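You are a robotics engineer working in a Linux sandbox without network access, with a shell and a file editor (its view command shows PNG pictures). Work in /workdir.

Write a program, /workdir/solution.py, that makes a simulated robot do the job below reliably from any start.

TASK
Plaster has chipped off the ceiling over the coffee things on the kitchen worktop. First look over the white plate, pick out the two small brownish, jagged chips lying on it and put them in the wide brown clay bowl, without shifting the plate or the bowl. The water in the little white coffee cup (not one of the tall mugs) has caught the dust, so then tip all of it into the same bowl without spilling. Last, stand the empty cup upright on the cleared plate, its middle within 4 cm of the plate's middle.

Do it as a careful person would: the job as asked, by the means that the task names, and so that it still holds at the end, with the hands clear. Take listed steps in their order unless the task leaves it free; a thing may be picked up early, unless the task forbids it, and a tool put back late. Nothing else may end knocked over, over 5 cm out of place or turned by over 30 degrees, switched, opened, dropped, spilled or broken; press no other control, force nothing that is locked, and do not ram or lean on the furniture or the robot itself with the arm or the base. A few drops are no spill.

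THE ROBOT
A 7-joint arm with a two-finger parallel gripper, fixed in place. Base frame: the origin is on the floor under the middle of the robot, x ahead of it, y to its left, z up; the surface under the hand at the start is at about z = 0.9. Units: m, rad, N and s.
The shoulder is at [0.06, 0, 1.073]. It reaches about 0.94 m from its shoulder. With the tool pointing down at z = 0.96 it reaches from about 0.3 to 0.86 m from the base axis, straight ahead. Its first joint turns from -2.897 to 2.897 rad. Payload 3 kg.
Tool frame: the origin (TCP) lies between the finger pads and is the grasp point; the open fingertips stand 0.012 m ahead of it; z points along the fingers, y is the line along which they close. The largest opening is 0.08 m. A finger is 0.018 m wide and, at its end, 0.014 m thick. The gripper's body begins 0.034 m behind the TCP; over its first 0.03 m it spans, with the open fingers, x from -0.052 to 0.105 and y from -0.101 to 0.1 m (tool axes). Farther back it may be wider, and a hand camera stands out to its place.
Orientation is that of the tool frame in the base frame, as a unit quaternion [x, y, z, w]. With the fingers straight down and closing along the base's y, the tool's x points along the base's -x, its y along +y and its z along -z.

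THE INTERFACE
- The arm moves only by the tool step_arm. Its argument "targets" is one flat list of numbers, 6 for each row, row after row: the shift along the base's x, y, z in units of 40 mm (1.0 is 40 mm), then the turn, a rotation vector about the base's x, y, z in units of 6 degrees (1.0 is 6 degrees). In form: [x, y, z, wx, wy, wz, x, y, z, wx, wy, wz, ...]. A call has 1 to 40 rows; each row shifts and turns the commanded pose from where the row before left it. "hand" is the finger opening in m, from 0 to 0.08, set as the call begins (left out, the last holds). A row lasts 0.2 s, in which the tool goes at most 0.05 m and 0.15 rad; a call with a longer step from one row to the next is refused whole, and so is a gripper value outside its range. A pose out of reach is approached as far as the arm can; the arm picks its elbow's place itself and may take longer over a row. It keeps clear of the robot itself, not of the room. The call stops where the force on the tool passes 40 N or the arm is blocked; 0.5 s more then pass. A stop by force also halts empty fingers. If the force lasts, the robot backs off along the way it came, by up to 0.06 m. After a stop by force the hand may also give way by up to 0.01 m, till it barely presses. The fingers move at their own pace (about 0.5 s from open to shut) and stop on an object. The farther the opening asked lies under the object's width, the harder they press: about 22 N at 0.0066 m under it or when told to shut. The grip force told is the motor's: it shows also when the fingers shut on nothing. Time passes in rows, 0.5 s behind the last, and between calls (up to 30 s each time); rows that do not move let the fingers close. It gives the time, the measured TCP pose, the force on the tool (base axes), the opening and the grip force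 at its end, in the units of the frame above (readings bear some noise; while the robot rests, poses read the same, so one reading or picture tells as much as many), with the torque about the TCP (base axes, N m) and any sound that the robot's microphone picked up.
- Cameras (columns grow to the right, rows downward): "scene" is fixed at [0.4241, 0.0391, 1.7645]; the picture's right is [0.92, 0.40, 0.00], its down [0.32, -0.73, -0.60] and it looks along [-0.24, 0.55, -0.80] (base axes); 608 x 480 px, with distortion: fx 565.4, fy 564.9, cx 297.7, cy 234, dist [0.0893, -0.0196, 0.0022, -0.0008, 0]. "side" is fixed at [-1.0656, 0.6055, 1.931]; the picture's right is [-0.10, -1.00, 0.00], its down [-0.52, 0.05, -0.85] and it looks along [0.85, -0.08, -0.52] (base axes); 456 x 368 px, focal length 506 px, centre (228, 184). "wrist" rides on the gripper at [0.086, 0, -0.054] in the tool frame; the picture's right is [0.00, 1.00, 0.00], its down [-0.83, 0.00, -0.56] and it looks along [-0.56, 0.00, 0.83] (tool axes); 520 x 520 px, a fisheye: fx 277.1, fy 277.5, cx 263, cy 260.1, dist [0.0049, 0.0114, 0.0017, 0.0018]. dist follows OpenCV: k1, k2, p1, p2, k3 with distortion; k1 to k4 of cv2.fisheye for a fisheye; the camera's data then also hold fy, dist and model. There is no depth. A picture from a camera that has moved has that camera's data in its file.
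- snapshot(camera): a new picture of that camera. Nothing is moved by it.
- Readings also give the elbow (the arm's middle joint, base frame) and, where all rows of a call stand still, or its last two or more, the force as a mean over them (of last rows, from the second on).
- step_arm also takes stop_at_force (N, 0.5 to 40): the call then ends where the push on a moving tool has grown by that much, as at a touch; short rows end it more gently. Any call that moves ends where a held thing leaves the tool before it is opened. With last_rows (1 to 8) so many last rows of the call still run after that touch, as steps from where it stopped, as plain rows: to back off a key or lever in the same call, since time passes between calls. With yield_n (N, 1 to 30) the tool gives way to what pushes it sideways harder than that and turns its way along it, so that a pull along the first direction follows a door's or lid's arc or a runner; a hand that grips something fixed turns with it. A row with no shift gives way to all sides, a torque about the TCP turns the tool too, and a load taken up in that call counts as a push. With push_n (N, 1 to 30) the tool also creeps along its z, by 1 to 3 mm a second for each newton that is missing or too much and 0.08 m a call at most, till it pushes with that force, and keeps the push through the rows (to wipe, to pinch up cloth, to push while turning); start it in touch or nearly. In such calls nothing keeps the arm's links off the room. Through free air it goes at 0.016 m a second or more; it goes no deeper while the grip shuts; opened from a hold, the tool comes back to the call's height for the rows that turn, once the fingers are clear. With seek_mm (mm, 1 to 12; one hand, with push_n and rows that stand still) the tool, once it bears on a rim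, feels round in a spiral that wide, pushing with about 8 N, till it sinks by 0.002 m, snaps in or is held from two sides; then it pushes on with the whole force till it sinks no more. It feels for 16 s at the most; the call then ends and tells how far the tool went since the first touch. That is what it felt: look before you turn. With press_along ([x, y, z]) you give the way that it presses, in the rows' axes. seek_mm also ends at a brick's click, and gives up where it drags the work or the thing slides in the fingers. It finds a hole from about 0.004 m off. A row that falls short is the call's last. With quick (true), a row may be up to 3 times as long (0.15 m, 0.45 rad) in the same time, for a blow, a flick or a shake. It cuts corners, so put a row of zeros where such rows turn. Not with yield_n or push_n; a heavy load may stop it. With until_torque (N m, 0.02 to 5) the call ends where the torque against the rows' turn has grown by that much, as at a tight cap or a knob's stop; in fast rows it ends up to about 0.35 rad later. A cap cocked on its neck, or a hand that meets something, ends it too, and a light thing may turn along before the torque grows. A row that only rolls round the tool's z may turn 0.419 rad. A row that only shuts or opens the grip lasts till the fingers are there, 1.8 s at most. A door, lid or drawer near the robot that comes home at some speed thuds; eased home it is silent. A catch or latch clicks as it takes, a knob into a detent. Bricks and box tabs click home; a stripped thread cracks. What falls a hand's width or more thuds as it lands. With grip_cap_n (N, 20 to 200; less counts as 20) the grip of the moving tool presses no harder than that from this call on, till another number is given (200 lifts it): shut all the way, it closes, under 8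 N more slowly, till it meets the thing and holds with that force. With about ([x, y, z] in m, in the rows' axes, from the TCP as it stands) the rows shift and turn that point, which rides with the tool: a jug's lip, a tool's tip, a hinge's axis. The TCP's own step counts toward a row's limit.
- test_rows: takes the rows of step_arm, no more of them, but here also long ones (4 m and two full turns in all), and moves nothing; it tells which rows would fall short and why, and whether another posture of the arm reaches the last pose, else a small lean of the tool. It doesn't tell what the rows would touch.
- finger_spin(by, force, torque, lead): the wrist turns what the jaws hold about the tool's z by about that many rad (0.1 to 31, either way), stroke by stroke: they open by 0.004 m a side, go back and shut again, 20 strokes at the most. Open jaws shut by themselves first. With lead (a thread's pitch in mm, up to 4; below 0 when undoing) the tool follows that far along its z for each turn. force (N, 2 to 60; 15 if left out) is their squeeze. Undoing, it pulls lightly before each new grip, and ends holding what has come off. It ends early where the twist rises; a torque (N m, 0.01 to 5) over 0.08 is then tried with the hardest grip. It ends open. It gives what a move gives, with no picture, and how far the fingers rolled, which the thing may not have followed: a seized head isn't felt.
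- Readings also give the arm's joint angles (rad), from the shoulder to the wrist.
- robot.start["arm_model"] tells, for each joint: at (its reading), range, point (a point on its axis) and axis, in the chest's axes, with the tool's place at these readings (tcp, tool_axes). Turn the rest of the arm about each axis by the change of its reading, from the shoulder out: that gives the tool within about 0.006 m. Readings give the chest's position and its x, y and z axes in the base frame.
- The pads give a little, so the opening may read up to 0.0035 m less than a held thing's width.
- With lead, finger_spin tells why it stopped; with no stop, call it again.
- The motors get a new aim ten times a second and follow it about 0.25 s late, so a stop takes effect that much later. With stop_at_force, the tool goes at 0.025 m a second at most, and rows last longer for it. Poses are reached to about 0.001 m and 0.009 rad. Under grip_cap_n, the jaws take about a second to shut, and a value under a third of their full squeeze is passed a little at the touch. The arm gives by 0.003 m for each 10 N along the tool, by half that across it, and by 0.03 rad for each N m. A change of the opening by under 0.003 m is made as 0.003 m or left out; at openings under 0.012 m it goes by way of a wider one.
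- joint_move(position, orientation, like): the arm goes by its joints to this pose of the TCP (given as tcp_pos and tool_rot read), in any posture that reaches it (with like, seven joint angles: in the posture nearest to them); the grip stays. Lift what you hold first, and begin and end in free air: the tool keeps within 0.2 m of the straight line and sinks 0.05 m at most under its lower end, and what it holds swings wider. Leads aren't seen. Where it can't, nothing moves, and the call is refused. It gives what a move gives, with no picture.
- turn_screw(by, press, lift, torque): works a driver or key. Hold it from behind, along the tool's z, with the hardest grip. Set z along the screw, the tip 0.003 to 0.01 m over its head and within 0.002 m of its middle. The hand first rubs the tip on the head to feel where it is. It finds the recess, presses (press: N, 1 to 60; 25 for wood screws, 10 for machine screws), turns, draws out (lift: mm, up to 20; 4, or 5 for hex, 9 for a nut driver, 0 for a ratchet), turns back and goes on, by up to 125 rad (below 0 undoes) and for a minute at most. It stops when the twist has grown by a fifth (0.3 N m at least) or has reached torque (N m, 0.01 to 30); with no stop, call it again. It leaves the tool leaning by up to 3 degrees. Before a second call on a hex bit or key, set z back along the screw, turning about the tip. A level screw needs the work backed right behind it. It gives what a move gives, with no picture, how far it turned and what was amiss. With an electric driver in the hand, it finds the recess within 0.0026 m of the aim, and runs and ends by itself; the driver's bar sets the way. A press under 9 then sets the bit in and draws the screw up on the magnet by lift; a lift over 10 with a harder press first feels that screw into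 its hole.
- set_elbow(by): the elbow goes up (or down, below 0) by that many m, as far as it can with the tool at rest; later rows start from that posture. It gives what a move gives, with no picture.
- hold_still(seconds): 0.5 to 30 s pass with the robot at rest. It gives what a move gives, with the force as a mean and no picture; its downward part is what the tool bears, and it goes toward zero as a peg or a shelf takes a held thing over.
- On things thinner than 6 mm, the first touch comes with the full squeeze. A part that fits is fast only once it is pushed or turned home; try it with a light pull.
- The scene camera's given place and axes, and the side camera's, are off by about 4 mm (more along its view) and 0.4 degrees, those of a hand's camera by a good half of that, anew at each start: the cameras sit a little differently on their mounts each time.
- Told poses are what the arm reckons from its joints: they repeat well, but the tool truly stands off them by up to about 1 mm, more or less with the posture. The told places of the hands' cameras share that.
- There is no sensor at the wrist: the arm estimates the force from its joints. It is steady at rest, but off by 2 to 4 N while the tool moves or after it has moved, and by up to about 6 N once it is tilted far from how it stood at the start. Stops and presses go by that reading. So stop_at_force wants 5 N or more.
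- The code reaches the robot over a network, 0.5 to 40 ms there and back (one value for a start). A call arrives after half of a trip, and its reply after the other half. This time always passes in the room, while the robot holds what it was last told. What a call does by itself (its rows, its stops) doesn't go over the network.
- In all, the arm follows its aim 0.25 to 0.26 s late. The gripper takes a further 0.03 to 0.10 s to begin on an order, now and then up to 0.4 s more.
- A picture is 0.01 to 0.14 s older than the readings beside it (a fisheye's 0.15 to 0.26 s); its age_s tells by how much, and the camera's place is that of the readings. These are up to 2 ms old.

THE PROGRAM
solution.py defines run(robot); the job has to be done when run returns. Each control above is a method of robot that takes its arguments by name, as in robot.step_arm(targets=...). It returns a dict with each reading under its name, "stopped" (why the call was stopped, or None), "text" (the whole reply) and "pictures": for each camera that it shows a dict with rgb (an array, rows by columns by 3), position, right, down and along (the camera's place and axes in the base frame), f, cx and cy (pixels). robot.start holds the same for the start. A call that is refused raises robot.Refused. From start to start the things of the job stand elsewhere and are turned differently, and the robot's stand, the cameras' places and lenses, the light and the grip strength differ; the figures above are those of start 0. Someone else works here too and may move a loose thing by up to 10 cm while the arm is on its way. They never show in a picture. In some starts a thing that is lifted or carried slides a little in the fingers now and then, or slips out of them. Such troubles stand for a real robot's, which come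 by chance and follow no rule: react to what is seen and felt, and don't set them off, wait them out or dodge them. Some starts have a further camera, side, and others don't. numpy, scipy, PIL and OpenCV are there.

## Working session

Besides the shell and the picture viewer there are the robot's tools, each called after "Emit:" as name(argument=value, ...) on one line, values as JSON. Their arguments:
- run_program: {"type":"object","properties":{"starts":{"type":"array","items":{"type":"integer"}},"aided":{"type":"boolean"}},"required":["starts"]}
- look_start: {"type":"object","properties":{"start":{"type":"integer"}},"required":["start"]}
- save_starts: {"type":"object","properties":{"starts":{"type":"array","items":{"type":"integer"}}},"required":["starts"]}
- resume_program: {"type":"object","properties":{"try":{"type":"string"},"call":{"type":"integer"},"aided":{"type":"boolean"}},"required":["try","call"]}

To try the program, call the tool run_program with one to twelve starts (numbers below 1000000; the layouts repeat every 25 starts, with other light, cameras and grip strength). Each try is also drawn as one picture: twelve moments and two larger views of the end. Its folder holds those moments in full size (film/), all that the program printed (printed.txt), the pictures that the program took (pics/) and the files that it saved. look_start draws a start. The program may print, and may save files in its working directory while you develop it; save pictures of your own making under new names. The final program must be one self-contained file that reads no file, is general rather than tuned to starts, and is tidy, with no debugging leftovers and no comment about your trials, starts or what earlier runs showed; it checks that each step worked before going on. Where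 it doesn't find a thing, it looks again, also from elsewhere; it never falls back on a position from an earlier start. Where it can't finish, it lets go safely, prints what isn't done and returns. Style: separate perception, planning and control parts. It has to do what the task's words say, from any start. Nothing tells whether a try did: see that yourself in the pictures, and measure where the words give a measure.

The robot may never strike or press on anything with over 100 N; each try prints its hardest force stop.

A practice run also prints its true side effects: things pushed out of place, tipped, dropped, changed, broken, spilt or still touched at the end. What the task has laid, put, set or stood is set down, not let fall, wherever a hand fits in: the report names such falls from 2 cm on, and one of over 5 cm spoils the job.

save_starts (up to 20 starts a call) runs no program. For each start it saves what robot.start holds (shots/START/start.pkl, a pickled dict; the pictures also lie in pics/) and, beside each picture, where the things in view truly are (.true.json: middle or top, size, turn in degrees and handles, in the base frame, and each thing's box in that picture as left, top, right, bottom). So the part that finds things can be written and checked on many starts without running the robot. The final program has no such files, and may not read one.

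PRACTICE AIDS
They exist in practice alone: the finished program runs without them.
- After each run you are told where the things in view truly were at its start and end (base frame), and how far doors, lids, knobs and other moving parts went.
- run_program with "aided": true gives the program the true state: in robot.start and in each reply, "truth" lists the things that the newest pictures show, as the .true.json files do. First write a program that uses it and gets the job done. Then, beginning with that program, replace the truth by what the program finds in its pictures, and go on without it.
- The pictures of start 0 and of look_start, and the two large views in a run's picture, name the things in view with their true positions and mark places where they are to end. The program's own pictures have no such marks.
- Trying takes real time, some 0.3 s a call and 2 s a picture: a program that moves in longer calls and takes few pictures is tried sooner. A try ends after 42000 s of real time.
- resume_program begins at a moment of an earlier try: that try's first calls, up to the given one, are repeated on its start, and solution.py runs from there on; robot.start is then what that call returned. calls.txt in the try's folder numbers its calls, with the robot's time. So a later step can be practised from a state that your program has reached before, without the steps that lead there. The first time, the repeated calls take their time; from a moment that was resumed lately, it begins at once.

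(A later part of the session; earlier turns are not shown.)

View /workdir/v/a.png

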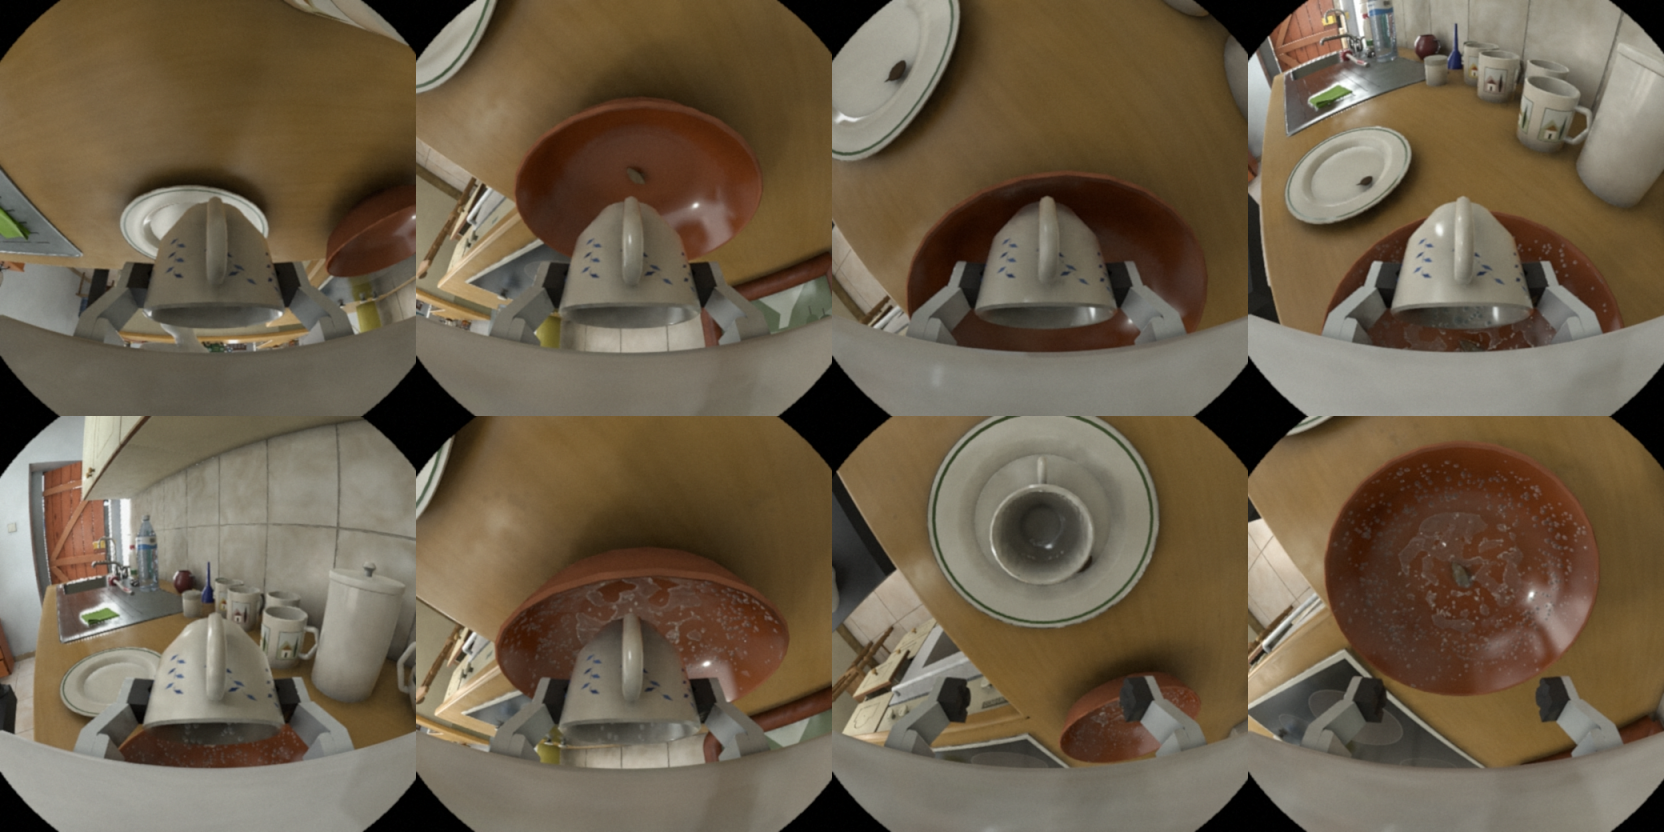

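View /workdir/v/b.png

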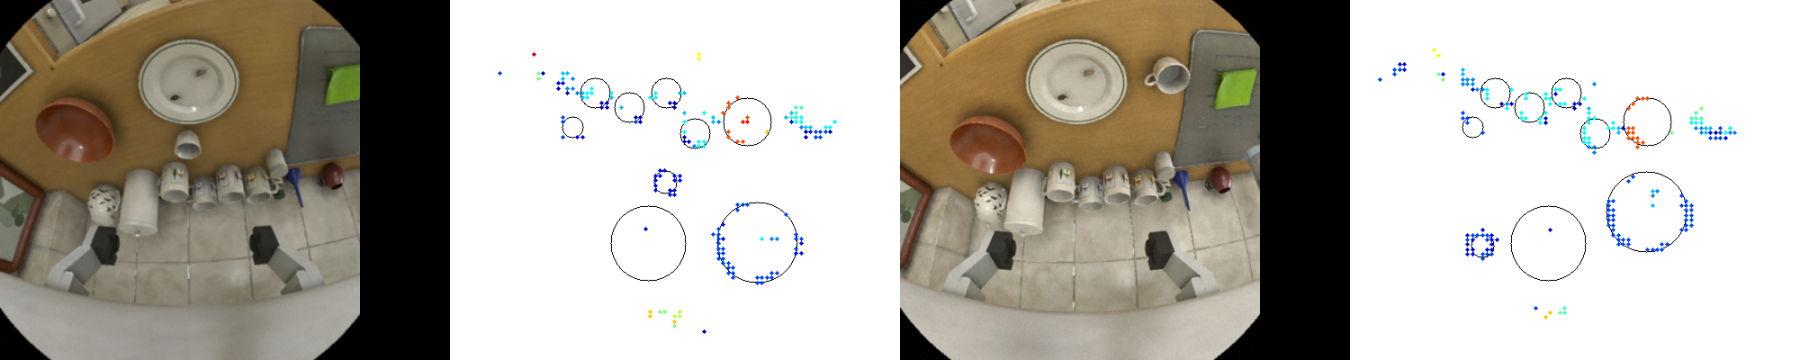

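```bash
cd /workdir; ls; wc -l src/*.py; cat src/a_head.py src/b_perception.py
```

```text
dev
pics
runs
shots
solution.py
src
start0
v
   62 src/a_head.py
  254 src/b_perception.py
  186 src/c_planning.py
   95 src/d_control.py
  214 src/e_job.py
    5 src/f_debug.py
  816 total
"""Clear two plaster chips into the clay bowl, empty the coffee cup there, stand the cup on the plate."""
from dataclasses import dataclass
from itertools import product

import cv2
import numpy as np
from scipy.spatial.transform import Rotation

# The worktop and the crockery (m); heights count from the floor.
WORKTOP = 0.90
PLATE_RADIUS, PLATE_RIM = 0.095, WORKTOP + 0.017
WELL_RADIUS, WELL_FLOOR = 0.055, WORKTOP + 0.007
BOWL_RADIUS, BOWL_RIM = 0.098, WORKTOP + 0.061
BOWL_FLOOR_RADIUS, BOWL_FLOOR = 0.040, WORKTOP + 0.006
CUP_RADIUS, CUP_HEIGHT, HANDLE_REACH = 0.030, 0.052, 0.052
CHIP_HEIGHT = 0.007

# The robot (m); boxes are (low corner, high corner) in the tool frame.
SHOULDER = np.array([0.06, 0.0, 1.073])
CAMERA_IN_TOOL = np.array([0.086, 0.0, -0.055])
FINGERTIP = 0.012
FULL_OPENING = 0.08
UP = np.array([0.0, 0.0, 1.0])


def heading(angle):
    return np.array([np.cos(angle), np.sin(angle)])


def azimuth(vector):
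    return float(np.arctan2(vector[1], vector[0]))


def wrap(angle):
    return (angle + np.pi) % (2 * np.pi) - np.pi


def at(xy, z):
    """Points over xy (one or many) at height z."""
    xy = np.asarray(xy, float)[..., :2]
    return np.concatenate([xy, np.broadcast_to(z, xy.shape[:-1])[..., None]], axis=-1)


def apart(a, b):
    """Level distance between points."""
    return np.linalg.norm(np.asarray(a)[..., :2] - np.asarray(b)[..., :2], axis=-1)


@dataclass
class Pose:
    position: np.ndarray
    rotation: Rotation

    def to_base(self, points):
        return np.asarray(points) @ self.rotation.as_matrix().T + self.position

    def to_local(self, points):
        return (np.asarray(points) - self.position) @ self.rotation.as_matrix()

    def shifted(self, by):
        return Pose(self.position + by, self.rotation)


# ---------------------------------------------------------------- perception

LIGHT, WARM, RED, SEEN = range(4)
AROUND = np.linspace(0, 2 * np.pi, 90, endpoint=False)


class Picture:
    """A calibrated picture, sampled at points of the base frame.

    Its layers are log brightness, log red over blue, log red over green, and whether a pixel shows the room.
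    """

    def __init__(self, data, tool=None, opening=FULL_OPENING, offset=np.zeros(3)):
        self.data = data
        self.tool = tool
        self.position = np.array(data["position"], float)
        self.axes = np.array([data["right"], data["down"], data["along"]], float)
        rgb = cv2.GaussianBlur(np.asarray(data["rgb"], np.float32), (0, 0), 0.7)
        red, green, blue = cv2.split(np.log(rgb + 6))
        seen = (cv2.erode(rgb.max(axis=2), np.ones((3, 3))) > 3).astype(np.float32)
        if tool is not None:
            self._hide_hand(seen, opening)
            self.position += tool.rotation.apply(offset)
        self.layers = cv2.merge([green, red - blue, red - green, seen])

    def _hide_hand(self, seen, opening):
        half = opening / 2
        parts = [[(x, y, z) for x, z in ((0.029, -0.034), (-0.05, -0.034), (0.029, -0.09)) for y in (y0, y0 + 0.04)]
                 for y0 in np.arange(-0.12, 0.1, 0.04)]
        for side in (-1, 1):
            tip = product((-0.012, 0.012), (half - 0.002, half + 0.016), (FINGERTIP + 0.002, -0.012))
            root = product((-0.012, 0.016), (half + 0.01, half + 0.036), (-0.034,))
            parts.append([(x, side * y, z) for x, y, z in (*tip, *root)])
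        for part in parts:
            self.hide(self.tool.to_base(part), seen)

    def hide(self, points, seen):
        cv2.fillConvexPoly(seen, cv2.convexHull(self.project(points).round().astype(np.int32)), 0)

    def project(self, points):
        x, y, z = np.moveaxis((np.asarray(points) - self.position) @ self.axes.T, -1, 0)
        k = self.data.get("dist")
        if self.data.get("model") == "fisheye":
            r = np.hypot(x, y) + 1e-9
            angle = np.arctan2(r, z)
            scale = angle * np.polyval([*k[3::-1], 1], angle ** 2) / r
            u, v = x * scale, y * scale
        else:
            depth = np.maximum(z, 0.7 * np.hypot(x, y) + 1e-6)
            u, v = x / depth, y / depth
            if k is not None:
                r2 = u * u + v * v
                scale = np.polyval([k[4], k[1], k[0], 1], r2)
                u, v = (u * scale + 2 * k[2] * u * v + k[3] * (r2 + 2 * u * u),
                        v * scale + 2 * k[3] * u * v + k[2] * (r2 + 2 * v * v))
        f = self.data["f"]
        return np.stack([f * u + self.data["cx"], self.data.get("fy", f) * v + self.data["cy"]], axis=-1)

    def rays(self):
        """Direction of each pixel of the hand camera's fisheye, in the base frame."""
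        rows, columns = np.indices(self.layers.shape[:2])
        u, v = (columns - self.data["cx"]) / self.data["f"], (rows - self.data["cy"]) / self.data["fy"]
        angles = np.linspace(0, 1.6, 200)
        r = np.hypot(u, v) + 1e-9
        angle = np.interp(r, angles * np.polyval([*self.data["dist"][3::-1], 1], angles ** 2), angles)
        return np.dstack([u / r * np.sin(angle), v / r * np.sin(angle), np.cos(angle)]) @ self.axes

    def sample(self, points):
        """The layers at a two-dimensional array of points, as [layer, row, column]."""
        pixels = self.project(points).astype(np.float32)
        values = cv2.remap(self.layers, pixels, None, cv2.INTER_LINEAR, borderMode=cv2.BORDER_REPLICATE)
        inside = ((pixels > 0) & (pixels < np.array(self.layers.shape[1::-1]) - 1)).all(axis=-1)
        values[..., SEEN] = inside & (values[..., SEEN] > 0.99)
        return np.moveaxis(values, -1, 0).copy()


def grid(centre, half, step):
    ticks = np.arange(-round(half / step), round(half / step) + 1) * step
    return np.stack(np.meshgrid(centre[0] + ticks, centre[1] + ticks), axis=-1)


def ramp(value, low, high):
    return np.clip((value - low) / (high - low), 0, 1)


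def white(layers):
    return ramp(layers[WARM], 0.55, 0.35) * ramp(layers[LIGHT], 3.3, 3.8) * layers[SEEN]


def clay(layers):
    return ramp(layers[RED], 0.30, 0.40) * ramp(layers[WARM], 0.45, 0.65) * layers[SEEN]


@dataclass
class Vessel:
    """A round thing: its rim, its colour, and edges as (radius, layer, sign of the outward change)."""
    name: str
    rim: float
    colour: object
    edges: tuple
    step: float
    least_score: float


PLATE = Vessel("plate", PLATE_RIM, white, ((PLATE_RADIUS, WARM, 1),), 0.003, 0.5)
BOWL = Vessel("bowl", BOWL_RIM, clay, ((BOWL_RADIUS, RED, -1),), 0.004, 0.27)
CUP = Vessel("cup", WORKTOP + CUP_HEIGHT, white,
             ((CUP_RADIUS + 0.001, LIGHT, -1), (CUP_RADIUS - 0.003, LIGHT, 1)), 0.0015, 0.3)


def likeness(picture, vessel, places):
    """For each place of a grid, how well the vessel's rim and colour show around it (0 to 1)."""
    layers = picture.sample(at(places, vessel.rim))
    outer = vessel.edges[0][0]
    offsets = grid((0, 0), outer + 2 * vessel.step, vessel.step)
    radius = np.linalg.norm(offsets, axis=-1) + 1e-9
    seen = cv2.erode(layers[SEEN], np.ones((5, 5)))
    score = 0
    for edge, layer, sign in vessel.edges:
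        smooth = cv2.GaussianBlur(layers[layer], (0, 0), 0.7)
        slope = np.array(np.gradient(smooth)[::-1])
        slope *= seen / (np.hypot(*slope) + 0.025)
        ring = np.exp(-0.5 * ((radius - edge) / (0.7 * vessel.step)) ** 2)
        for axis in range(2):
            score += sign * cv2.filter2D(slope[axis], -1, ring * offsets[..., axis] / radius / ring.sum())
    disc = radius < 0.85 * outer
    colour = cv2.filter2D(vessel.colour(layers), -1, disc / disc.sum())
    return np.maximum(score / len(vessel.edges), 0) * colour


def spot(pictures, vessel, centre, half):
    """Likely places of a vessel within a square, best first, as (score, place)."""
    places = grid(centre, half + vessel.edges[0][0], vessel.step)
    score = np.mean([likeness(picture, vessel, places) for picture in pictures], axis=0)
    peaks = (score == cv2.dilate(score, np.ones((25, 25)))) & (score > 0.05)
    return sorted(zip(score[peaks], places[peaks]), key=lambda found: -found[0])


def trace_rim(picture, vessel, centre):
    """Fit a circle to the rim near a rough centre: (centre, radius, share of the rim that shows on it)."""
    radius, rays = vessel.edges[0][0], heading(AROUND).T
    design = np.column_stack([rays, np.ones(len(rays))])
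    pitch = vessel.step / 6
    for reach in (12, 8):
        along = np.arange(-reach - 4, reach + 5) * pitch
        strength, seen = 0, True
        for edge, layer, sign in vessel.edges:
            layers = picture.sample(at(centre + rays[:, None] * (edge + along)[:, None], vessel.rim))
            strength += sign * np.gradient(cv2.GaussianBlur(layers[layer], (0, 0), 1.5, sigmaY=0.5), axis=1)[:, 4:-4]
            seen &= layers[SEEN].all(axis=1)
        miss = along[4:-4][strength.argmax(axis=1)]
        usable = seen & (strength.max(axis=1) > 0.008)
        if usable.mean() < 0.3:
            return centre, radius, 0.0
        weight = usable.astype(float)
        for _ in range(10):
            fit = np.linalg.lstsq(design * weight[:, None], miss * weight, rcond=None)[0]
            error = miss - design @ fit
            weight = usable / (1 + (error / (3 * pitch)) ** 2)
        centre = centre + fit[:2]
    return centre, radius + fit[2], float(np.mean(usable & (abs(error) < 5 * pitch)))


def measure(picture, vessel, near):
    """(centre, radius) of a vessel in a close picture, or None if it doesn't show near that place."""
    for score, rough in spot([picture], vessel, near, 0.12)[:1]:
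        centre, radius, share = trace_rim(picture, vessel, rough)
        log('measure', vessel.name, round(score, 2), centre, round(radius, 4), round(share, 2))
        if score > 0.7 * vessel.least_score and share > 0.5 and abs(radius / vessel.edges[0][0] - 1) < 0.08:
            return centre, radius
    return None


def camera_offset(views, near):
    """Mounting error of the hand camera (tool axes) from two views of the plate with the hand turned half round."""
    rims = [measure(view, PLATE, near) for view in views]
    if None in rims or apart(rims[0][0], rims[1][0]) > 0.02:
        return None
    stretch = PLATE_RADIUS / np.mean([radius for _, radius in rims]) - 1
    a, b = (centre + (centre - view.position[:2]) * stretch for (centre, _), view in zip(rims, views))
    return views[0].tool.rotation.inv().apply(at((b - a) / 2, stretch * (views[0].position[2] - PLATE_RIM)))


def plate_colour(picture, plate):
    """The layers of plain white, as this camera shows it."""
    return np.median(picture.sample(at(grid(plate, 0.035, 0.003), WELL_FLOOR)), axis=(1, 2))


@dataclass
class Chip:
    centre: np.ndarray
    outline: np.ndarray


def find_chips(picture, plain, centre, radius, floor):
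    """Small brown patches within a radius of the centre, on a surface at the given height."""
    step = 0.0006
    places = grid(centre, radius + 0.02, step)
    layers = picture.sample(at(places, floor + CHIP_HEIGHT / 2))
    light, warm, red = (cv2.GaussianBlur(layers[k], (0, 0), 1) - plain[k] for k in (LIGHT, WARM, RED))
    brown = (abs(warm - 0.33) < 0.17) & (red > 0.03) & (red < 0.06 + 0.4 * warm) & (light < -0.1) & (layers[SEEN] > 0)
    brown = cv2.morphologyEx(brown.astype(np.uint8), cv2.MORPH_OPEN, cv2.getStructuringElement(cv2.MORPH_ELLIPSE, (7, 7)))
    count, labels = cv2.connectedComponents(brown)
    chips = []
    for label in range(1, count):
        patch = places[labels == label]
        middle = patch.mean(axis=0)
        if 50e-6 < len(patch) * step ** 2 < 450e-6 and apart(patch, middle).max() < 0.02 and apart(middle, centre) < radius:
            chips.append(Chip(middle, cv2.convexHull(patch.astype(np.float32))[:, 0]))
    return chips


def find_handle(picture, cup, rim):
    """Bearing of the cup's handle: the spoke that differs most from the ground on both its sides."""
    bearings = np.radians(np.arange(0, 360, 2))
    out, across = heading(bearings).T[:, None], heading(bearings + np.pi / 2).T[:, None]
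    spokes = cup + out * np.linspace(CUP_RADIUS + 0.005, HANDLE_REACH - 0.004, 12)[:, None]
    middle, *sides = (picture.sample(at(spokes + across * side, rim - 0.008)) for side in (0, -0.006, 0.006))
    contrast = [(side[WARM] - middle[WARM] + 0.7 * (middle[LIGHT] - side[LIGHT])) * side[SEEN] for side in sides]
    score = (np.clip(np.minimum(*contrast), 0, 0.5) * middle[SEEN]).mean(axis=1)
    score = np.convolve(np.r_[score[-2:], score, score[:2]], np.ones(5) / 5, "valid")
    best = score.argmax()
    rival = score[abs(wrap(bearings - bearings[best])) > 0.4].max()
    return bearings[best], score[best] - rival


def standing_things(reference, others, centre):
    """Points on whatever stands up from the worktop, by matching a picture with others at a range of heights."""
    def standardise(image):
        image = image - cv2.blur(image, (7, 7))
        spread = np.sqrt(np.maximum(cv2.blur(image * image, (7, 7)), 0))
        return image / (spread + 0.01), spread

    rays = reference.rays()
    light, texture = standardise(reference.layers[..., LIGHT])
    heights = np.arange(WORKTOP - 0.1, WORKTOP + 0.22, 0.005)
    scores = []
    for z in heights:
        points = reference.position + rays * ((z - reference.position[2]) / np.minimum(rays[..., 2:], -0.1))
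        matches = []
        for other in others:
            layers = other.sample(points)
            matches.append(cv2.blur(light * standardise(layers[LIGHT])[0] * layers[SEEN], (7, 7)))
        scores.append(np.sort(matches, axis=0)[-2:].mean(axis=0))
    scores = np.array(scores)
    top, z = scores.max(axis=0), heights[scores.argmax(axis=0)]
    rival = np.where(abs(heights[:, None, None] - z) > 0.018, scores, -1).max(axis=0)
    points = reference.position + rays * ((z - reference.position[2]) / np.minimum(rays[..., 2], -0.1))[..., None]
    sure = (top > 0.45) & (top - rival > 0.12) & (cv2.erode(reference.layers[..., SEEN], np.ones((9, 9))) > 0)
    points = points[sure & (z > WORKTOP + 0.03) & (z < heights[-2]) & (apart(points, centre) < 0.6)]
    cells, counts = np.unique((points / 0.012).round(), axis=0, return_counts=True)
    return cells[counts >= 8] * 0.012
```

```bash
cd /workdir; cat src/c_planning.py src/d_control.py
```

```text
# ------------------------------------------------------------------ planning

TRAVEL = WORKTOP + 0.13             # tool height at which the hand passes over cups, mugs and the bowl
GRIP_DEPTH = 0.013                  # of the finger pads under the cup's rim
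TWISTS = np.radians(np.arange(80, 371, 5))      # hand yaws the last joint allows, counted from the arm's bearing
TILTS = np.radians(np.arange(0, 121, 5))
HAND_BOXES = np.array([
    [[-0.032, -0.102, -0.100], [0.032, 0.102, -0.034]],
    [[0.060, -0.016, -0.075], [0.105, 0.016, -0.040]],
    [[-0.052, -0.016, -0.064], [-0.030, 0.016, -0.034]],
    [[-0.046, -0.050, -0.160], [0.046, 0.050, -0.100]],
    [[-0.055, -0.090, -0.290], [0.055, 0.090, -0.160]],
])


def bearing(position):
    return azimuth(np.asarray(position)[:2] - SHOULDER[:2])


def hand_pose(position, yaw, lean=0.0):
    """Fingers down with the camera side toward yaw; a positive lean lowers the camera side."""
    return Pose(np.asarray(position, float), Rotation.from_euler("ZXY", [yaw, np.pi, -lean]))


def yaw_and_lean(pose):
    """The angles of a hand pose, the yaw unwound into the range of the last joint."""
    x, y, z = pose.rotation.as_matrix().T
    seam = bearing(pose.position) + np.pi / 4
    return seam + (azimuth(y) + np.pi / 2 - seam) % (2 * np.pi), np.arctan2(-x[2], -z[2])


def straight_path(start, goal, stride, turn):
    """Poses from start to goal that begin and end gently, no farther apart than stride (m) and turn (rad)."""
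    a, b = (np.r_[pose.position, yaw_and_lean(pose)] for pose in (start, goal))
    count = int(np.ceil(1.5 * max(np.linalg.norm((b - a)[:3]) / stride, np.linalg.norm((b - a)[3:]) / turn, 0.5)))
    shares = np.arange(1, count + 1) / count
    return [hand_pose(point[:3], *point[3:]) for point in a + np.outer(shares ** 2 * (3 - 2 * shares), b - a)]


def in_reach(pose):
    """Whether the wrist, 0.207 m behind the tool and 0.088 m beside its axis, is within the arm's span."""
    x, y, z = pose.to_local(SHOULDER)
    return np.hypot(np.hypot(x, y) - 0.088, z + 0.207) < 0.703


def clearance(pose, obstacles):
    """Least distance from the hand and wrist (not the fingers) to the obstacle points and the worktop."""
    middle, half = HAND_BOXES.mean(axis=1), np.ptp(HAND_BOXES, axis=1) / 2
    lowest = pose.to_base(middle)[:, 2] - half @ abs(pose.rotation.as_matrix()[2])
    gaps = abs(pose.to_local(obstacles)[:, None] - middle) - half
    distance = np.linalg.norm(np.maximum(gaps, 0), axis=2) + np.minimum(gaps.max(axis=2), 0)
    return min(distance.min(initial=1.0), lowest.min() - WORKTOP - 0.02)


def crowding(pose, obstacles, wanted=0.02):
    """Cost of a pose for coming closer to things than wanted."""
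    gap = clearance(pose, obstacles)
    return 10 * max(0.0, 1 - gap / wanted) + 30 * (gap < 0.001)


def circle(centre, radius, z):
    return at(centre + radius * heading(AROUND).T, z)


class Layout:
    """Where things were last seen."""

    def __init__(self):
        self.place = {}
        self.handle = None
        self.others = np.empty((0, 3))

    def add_others(self, points):
        """Keep the points that belong to none of the job's vessels, as columns down to the worktop."""
        for name, radius in (("plate", PLATE_RADIUS), ("bowl", BOWL_RADIUS), ("cup", HANDLE_REACH)):
            points = points[apart(points, self.place[name]) > radius + 0.02]
        columns = np.concatenate([points - UP * drop for drop in np.arange(0, 0.2, 0.024)])
        self.others = np.unique(columns[columns[:, 2] > WORKTOP + 0.02].round(3), axis=0)

    def obstacles(self, without=()):
        shapes = {"plate": (PLATE_RADIUS, PLATE_RIM), "bowl": (BOWL_RADIUS + 0.002, BOWL_RIM), "cup": (CUP_RADIUS, CUP.rim)}
        points = [circle(place, *shapes[name]) for name, place in self.place.items() if name not in without]
        if "cup" in self.place and "cup" not in without:
            points.append(circle(self.place["cup"], HANDLE_REACH - 0.005, CUP.rim - 0.004))
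        return np.concatenate([self.others, *points])


def cheapest(options):
    """Poses from (cost, pose) pairs, the cheapest first."""
    return [pose for _, pose in sorted(options, key=lambda option: option[0])]


def turning(start, goal):
    return abs(yaw_and_lean(goal)[0] - yaw_and_lean(start)[0])


def plan_over(target, z, now, obstacles, ahead=0.0, lean=0.0):
    """Poses over a target that lies so far ahead of the tool on the camera side, best first."""
    options = []
    for twist in TWISTS:
        yaw = bearing(target) + twist
        pose = hand_pose(at(target - ahead * heading(yaw), z), yaw, lean)
        allowed = TWISTS[0] - 0.05 <= yaw - bearing(pose.position) <= TWISTS[-1] + 0.05
        if allowed and in_reach(pose) and in_reach(Pose(at(pose.position, max(z, TRAVEL)), pose.rotation)):
            options.append((crowding(pose, obstacles, 0.03) + turning(now, pose), pose))
    return cheapest(options)


def plan_survey(centre):
    """Viewpoints in a cross on the robot's side of the centre, looking outward; the middle one is last."""
    out = bearing(centre)
    middle = at(centre - 0.09 * heading(out), WORKTOP + 0.32)
    side, rise = at(0.07 * heading(out + np.pi / 2), 0.0), at(0.03 * heading(out), 0.04)
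    return [hand_pose(middle + shift, out + np.pi, np.radians(25)) for shift in (side, rise, -side, -rise, 0)]


def plan_plate_views(plate):
    """Two looks at the plate with the hand turned half round between them."""
    yaws = bearing(plate) + np.radians([270, 90])
    return [hand_pose(at(plate - 0.03 * heading(yaw), TRAVEL + 0.01), yaw) for yaw in yaws]


def plan_chip_grasps(chip, floor, now, layout):
    """(pose, opening) pairs that close across the chip's narrow side with both fingers on level ground."""
    obstacles, plate = layout.obstacles(), layout.place["plate"]
    options = []
    for yaw in bearing(chip.centre) + TWISTS:
        across = heading(yaw - np.pi / 2)
        spread = (chip.outline - chip.centre) @ across
        centre = chip.centre + across * (spread.max() + spread.min()) / 2
        pose, opening = hand_pose(at(centre, floor + FINGERTIP), yaw), np.ptp(spread) + 0.012
        corners = pose.to_base([(x, y * (opening / 2 + 0.014), 0) for x, y in product((-0.009, 0.009), (-1, 1))])
        uneven = max(0.0, apart(corners, plate).max() - WELL_RADIUS) if apart(centre, plate) < PLATE_RADIUS else 0.0
        if in_reach(Pose(at(centre, TRAVEL), pose.rotation)):
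            cost = 1000 * opening + 400 * uneven + crowding(pose, obstacles, 0.012) + 0.3 * turning(now, pose)
            options.append((cost, (pose, opening)))
    return cheapest(options)


def free_spot(bowl, chips):
    """A place near the bowl's middle that is clear of the chips lying there."""
    spots = bowl + grid((0, 0), 0.018, 0.006).reshape(-1, 2)
    room = np.min([apart(spots, chip.centre) for chip in chips] + [np.full(len(spots), 0.026)], axis=0)
    return spots[np.argmax(room - 0.3 * apart(spots, bowl))]


def plan_cup_grasps(now, layout):
    """Grasps across the cup from above, the handle clear of the fingers and of the lip that will pour."""
    cup, obstacles = layout.place["cup"], layout.obstacles(without=("cup",))
    options = []
    for yaw, lean in product(bearing(cup) + TWISTS, (18, 12, 6, 0)):
        off = np.degrees(abs(wrap(layout.handle - yaw)))
        pose = hand_pose(at(cup, CUP.rim - GRIP_DEPTH), yaw, np.radians(lean))
        if (off < 52 or 128 < off < 150) and in_reach(pose) and in_reach(Pose(at(cup, TRAVEL), pose.rotation)):
            cost = crowding(pose, obstacles, 0.03) + (off / 50) ** 2 + (18 - lean) / 4 + 0.1 * turning(now, pose)
            options.append((cost, pose))
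    return cheapest(options)


def pouring_pose(lip, yaw, lean, tilt):
    """The hand's pose with the cup, gripped at that lean, tipped away from the camera side about its lip."""
    lip_in_tool = hand_pose(np.zeros(3), 0.0, lean).to_local([-CUP_RADIUS, 0, GRIP_DEPTH])
    pose = hand_pose(lip, yaw, lean - tilt)
    return pose.shifted(-pose.rotation.apply(lip_in_tool))


def plan_pours(lean, layout):
    """Pouring paths, one pose for each of TILTS, with the lip as low over the bowl as the hand allows."""
    bowl = layout.place["bowl"]
    rim, others = circle(bowl, BOWL_RADIUS + 0.002, BOWL_RIM), layout.obstacles(without=("cup", "bowl"))
    options = []
    for twist in np.radians([90, 80, 100, 115, 130, 260, 275, 290, 305]):
        yaw = bearing(bowl) + twist
        lip = bowl + 0.015 * heading(yaw) - 0.01 * heading(bearing(bowl))
        path = []
        for tilt in TILTS:
            pose = pouring_pose(at(lip, BOWL_RIM + 0.04 * max(0.0, 1 - tilt / 0.7)), yaw, lean, tilt)
            while clearance(pose, rim) < 0.011:
                pose = pose.shifted(0.002 * UP)
            path.append(pose)
        if all(in_reach(pose) for pose in path):
            cost = max(crowding(pose, others, 0.03) for pose in path[::3]) + abs(twist - np.pi / 2)
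            options.append((cost, path))
    return cheapest(options)


# ------------------------------------------------------------------- control

class Trouble(Exception):
    """A step can't be done."""


class Slipped(Trouble):
    """The held thing has left the fingers."""


class Arm:
    """Moves the hand, and keeps the newest readings."""

    def __init__(self, robot):
        self.robot = robot
        self.reading = robot.start
        self.least_opening = None       # while something is held: the opening under which it is gone
        self.camera_offset = np.zeros(3)

    @property
    def pose(self):
        return Pose(np.array(self.reading["tcp_pos"], float), Rotation.from_quat(self.reading["tool_rot"]))

    @property
    def opening(self):
        return self.reading["gripper_width"]

    def _rows(self, poses):
        return [float(value) for a, b in zip([self.pose, *poses], poses) for value in (
            *(b.position - a.position) / 0.04, *(b.rotation * a.rotation.inv()).as_rotvec() / np.radians(6))]

    def can_follow(self, poses):
        return "fall short" not in self.robot.test_rows(targets=self._rows(poses))["text"]

    def follow(self, poses, **options):
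        """One row for each pose; tells whether they all ran."""
        for first in range(0, len(poses), 40):
            self.reading = self.robot.step_arm(targets=self._rows(poses[first:first + 40]), **options)
            log('  rows', len(poses), self.reading['tcp_pos'], 'err', np.round((self.pose.position - poses[min(first + 40, len(poses)) - 1].position) * 1000, 1), 'F', self.reading['contact_force'], 'w', self.opening, 'q', self.reading['joint angles'], 'el', self.reading['elbow'], self.reading['stopped'] or '')
            if self.least_opening is not None and self.opening < self.least_opening:
                self.least_opening = None
                raise Slipped("it slipped out of the fingers")
            if self.reading["stopped"]:
                return False
        return True

    def is_at(self, goal):
        return (np.linalg.norm(self.pose.position - goal.position) < 0.004
                and (goal.rotation * self.pose.rotation.inv()).magnitude() < 0.04)

    def move(self, goal, gently=False, **options):
        """A straight move that ends at rest, so that a picture taken next matches the readings."""
        stride, turn = (0.022, 0.11) if gently else (0.045, 0.13)
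        for _ in range(3):
            self.follow(straight_path(self.pose, goal, stride, turn) + [goal] * 2, **options)
            if self.is_at(goal):
                return
        raise Trouble("the arm doesn't get where it has to go")

    def rise(self, z=TRAVEL, **options):
        if self.pose.position[2] < z - 0.005:
            self.move(hand_pose(at(self.pose.position, z), *yaw_and_lean(self.pose)), **options)

    def travel(self, goal, gently=False, **options):
        """Straight up out of the crockery first, then across."""
        self.rise(gently=gently)
        self.move(goal, gently, **options)

    def lower(self, goal, creep=0.0):
        """Slowly down to the goal, its last stretch creeping; tells whether a touch ended it sooner."""
        for _ in range(4):
            drop = self.pose.position[2] - goal.position[2]
            heights = np.r_[np.arange(drop - 0.005, creep, -0.005), np.arange(min(creep, drop), 0, -0.001), 0]
            before = self.reading["contact_force"][2]
            if self.follow([goal.shifted(UP * height) for height in heights], stop_at_force=5):
                return False
            if self.pose.position[2] - goal.position[2] < creep or self.reading["contact_force"][2] - before > 3:
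                break
        return True

    def grip(self, least_opening):
        """Shut the fingers; tells whether they hold something at least that wide."""
        self.follow([self.pose] * 6, hand=0.0, grip_cap_n=20 if least_opening < 0.01 else 200)
        self.least_opening = least_opening if self.opening > least_opening else None
        return self.least_opening is not None

    def open(self, opening):
        self.least_opening = None
        self.follow([self.pose] * 3, hand=opening)

    def picture(self, camera="wrist"):
        data = self.robot.snapshot(camera=camera)["pictures"][camera]
        return Picture(data, self.pose, self.opening, self.camera_offset) if camera == "wrist" else Picture(data)
```

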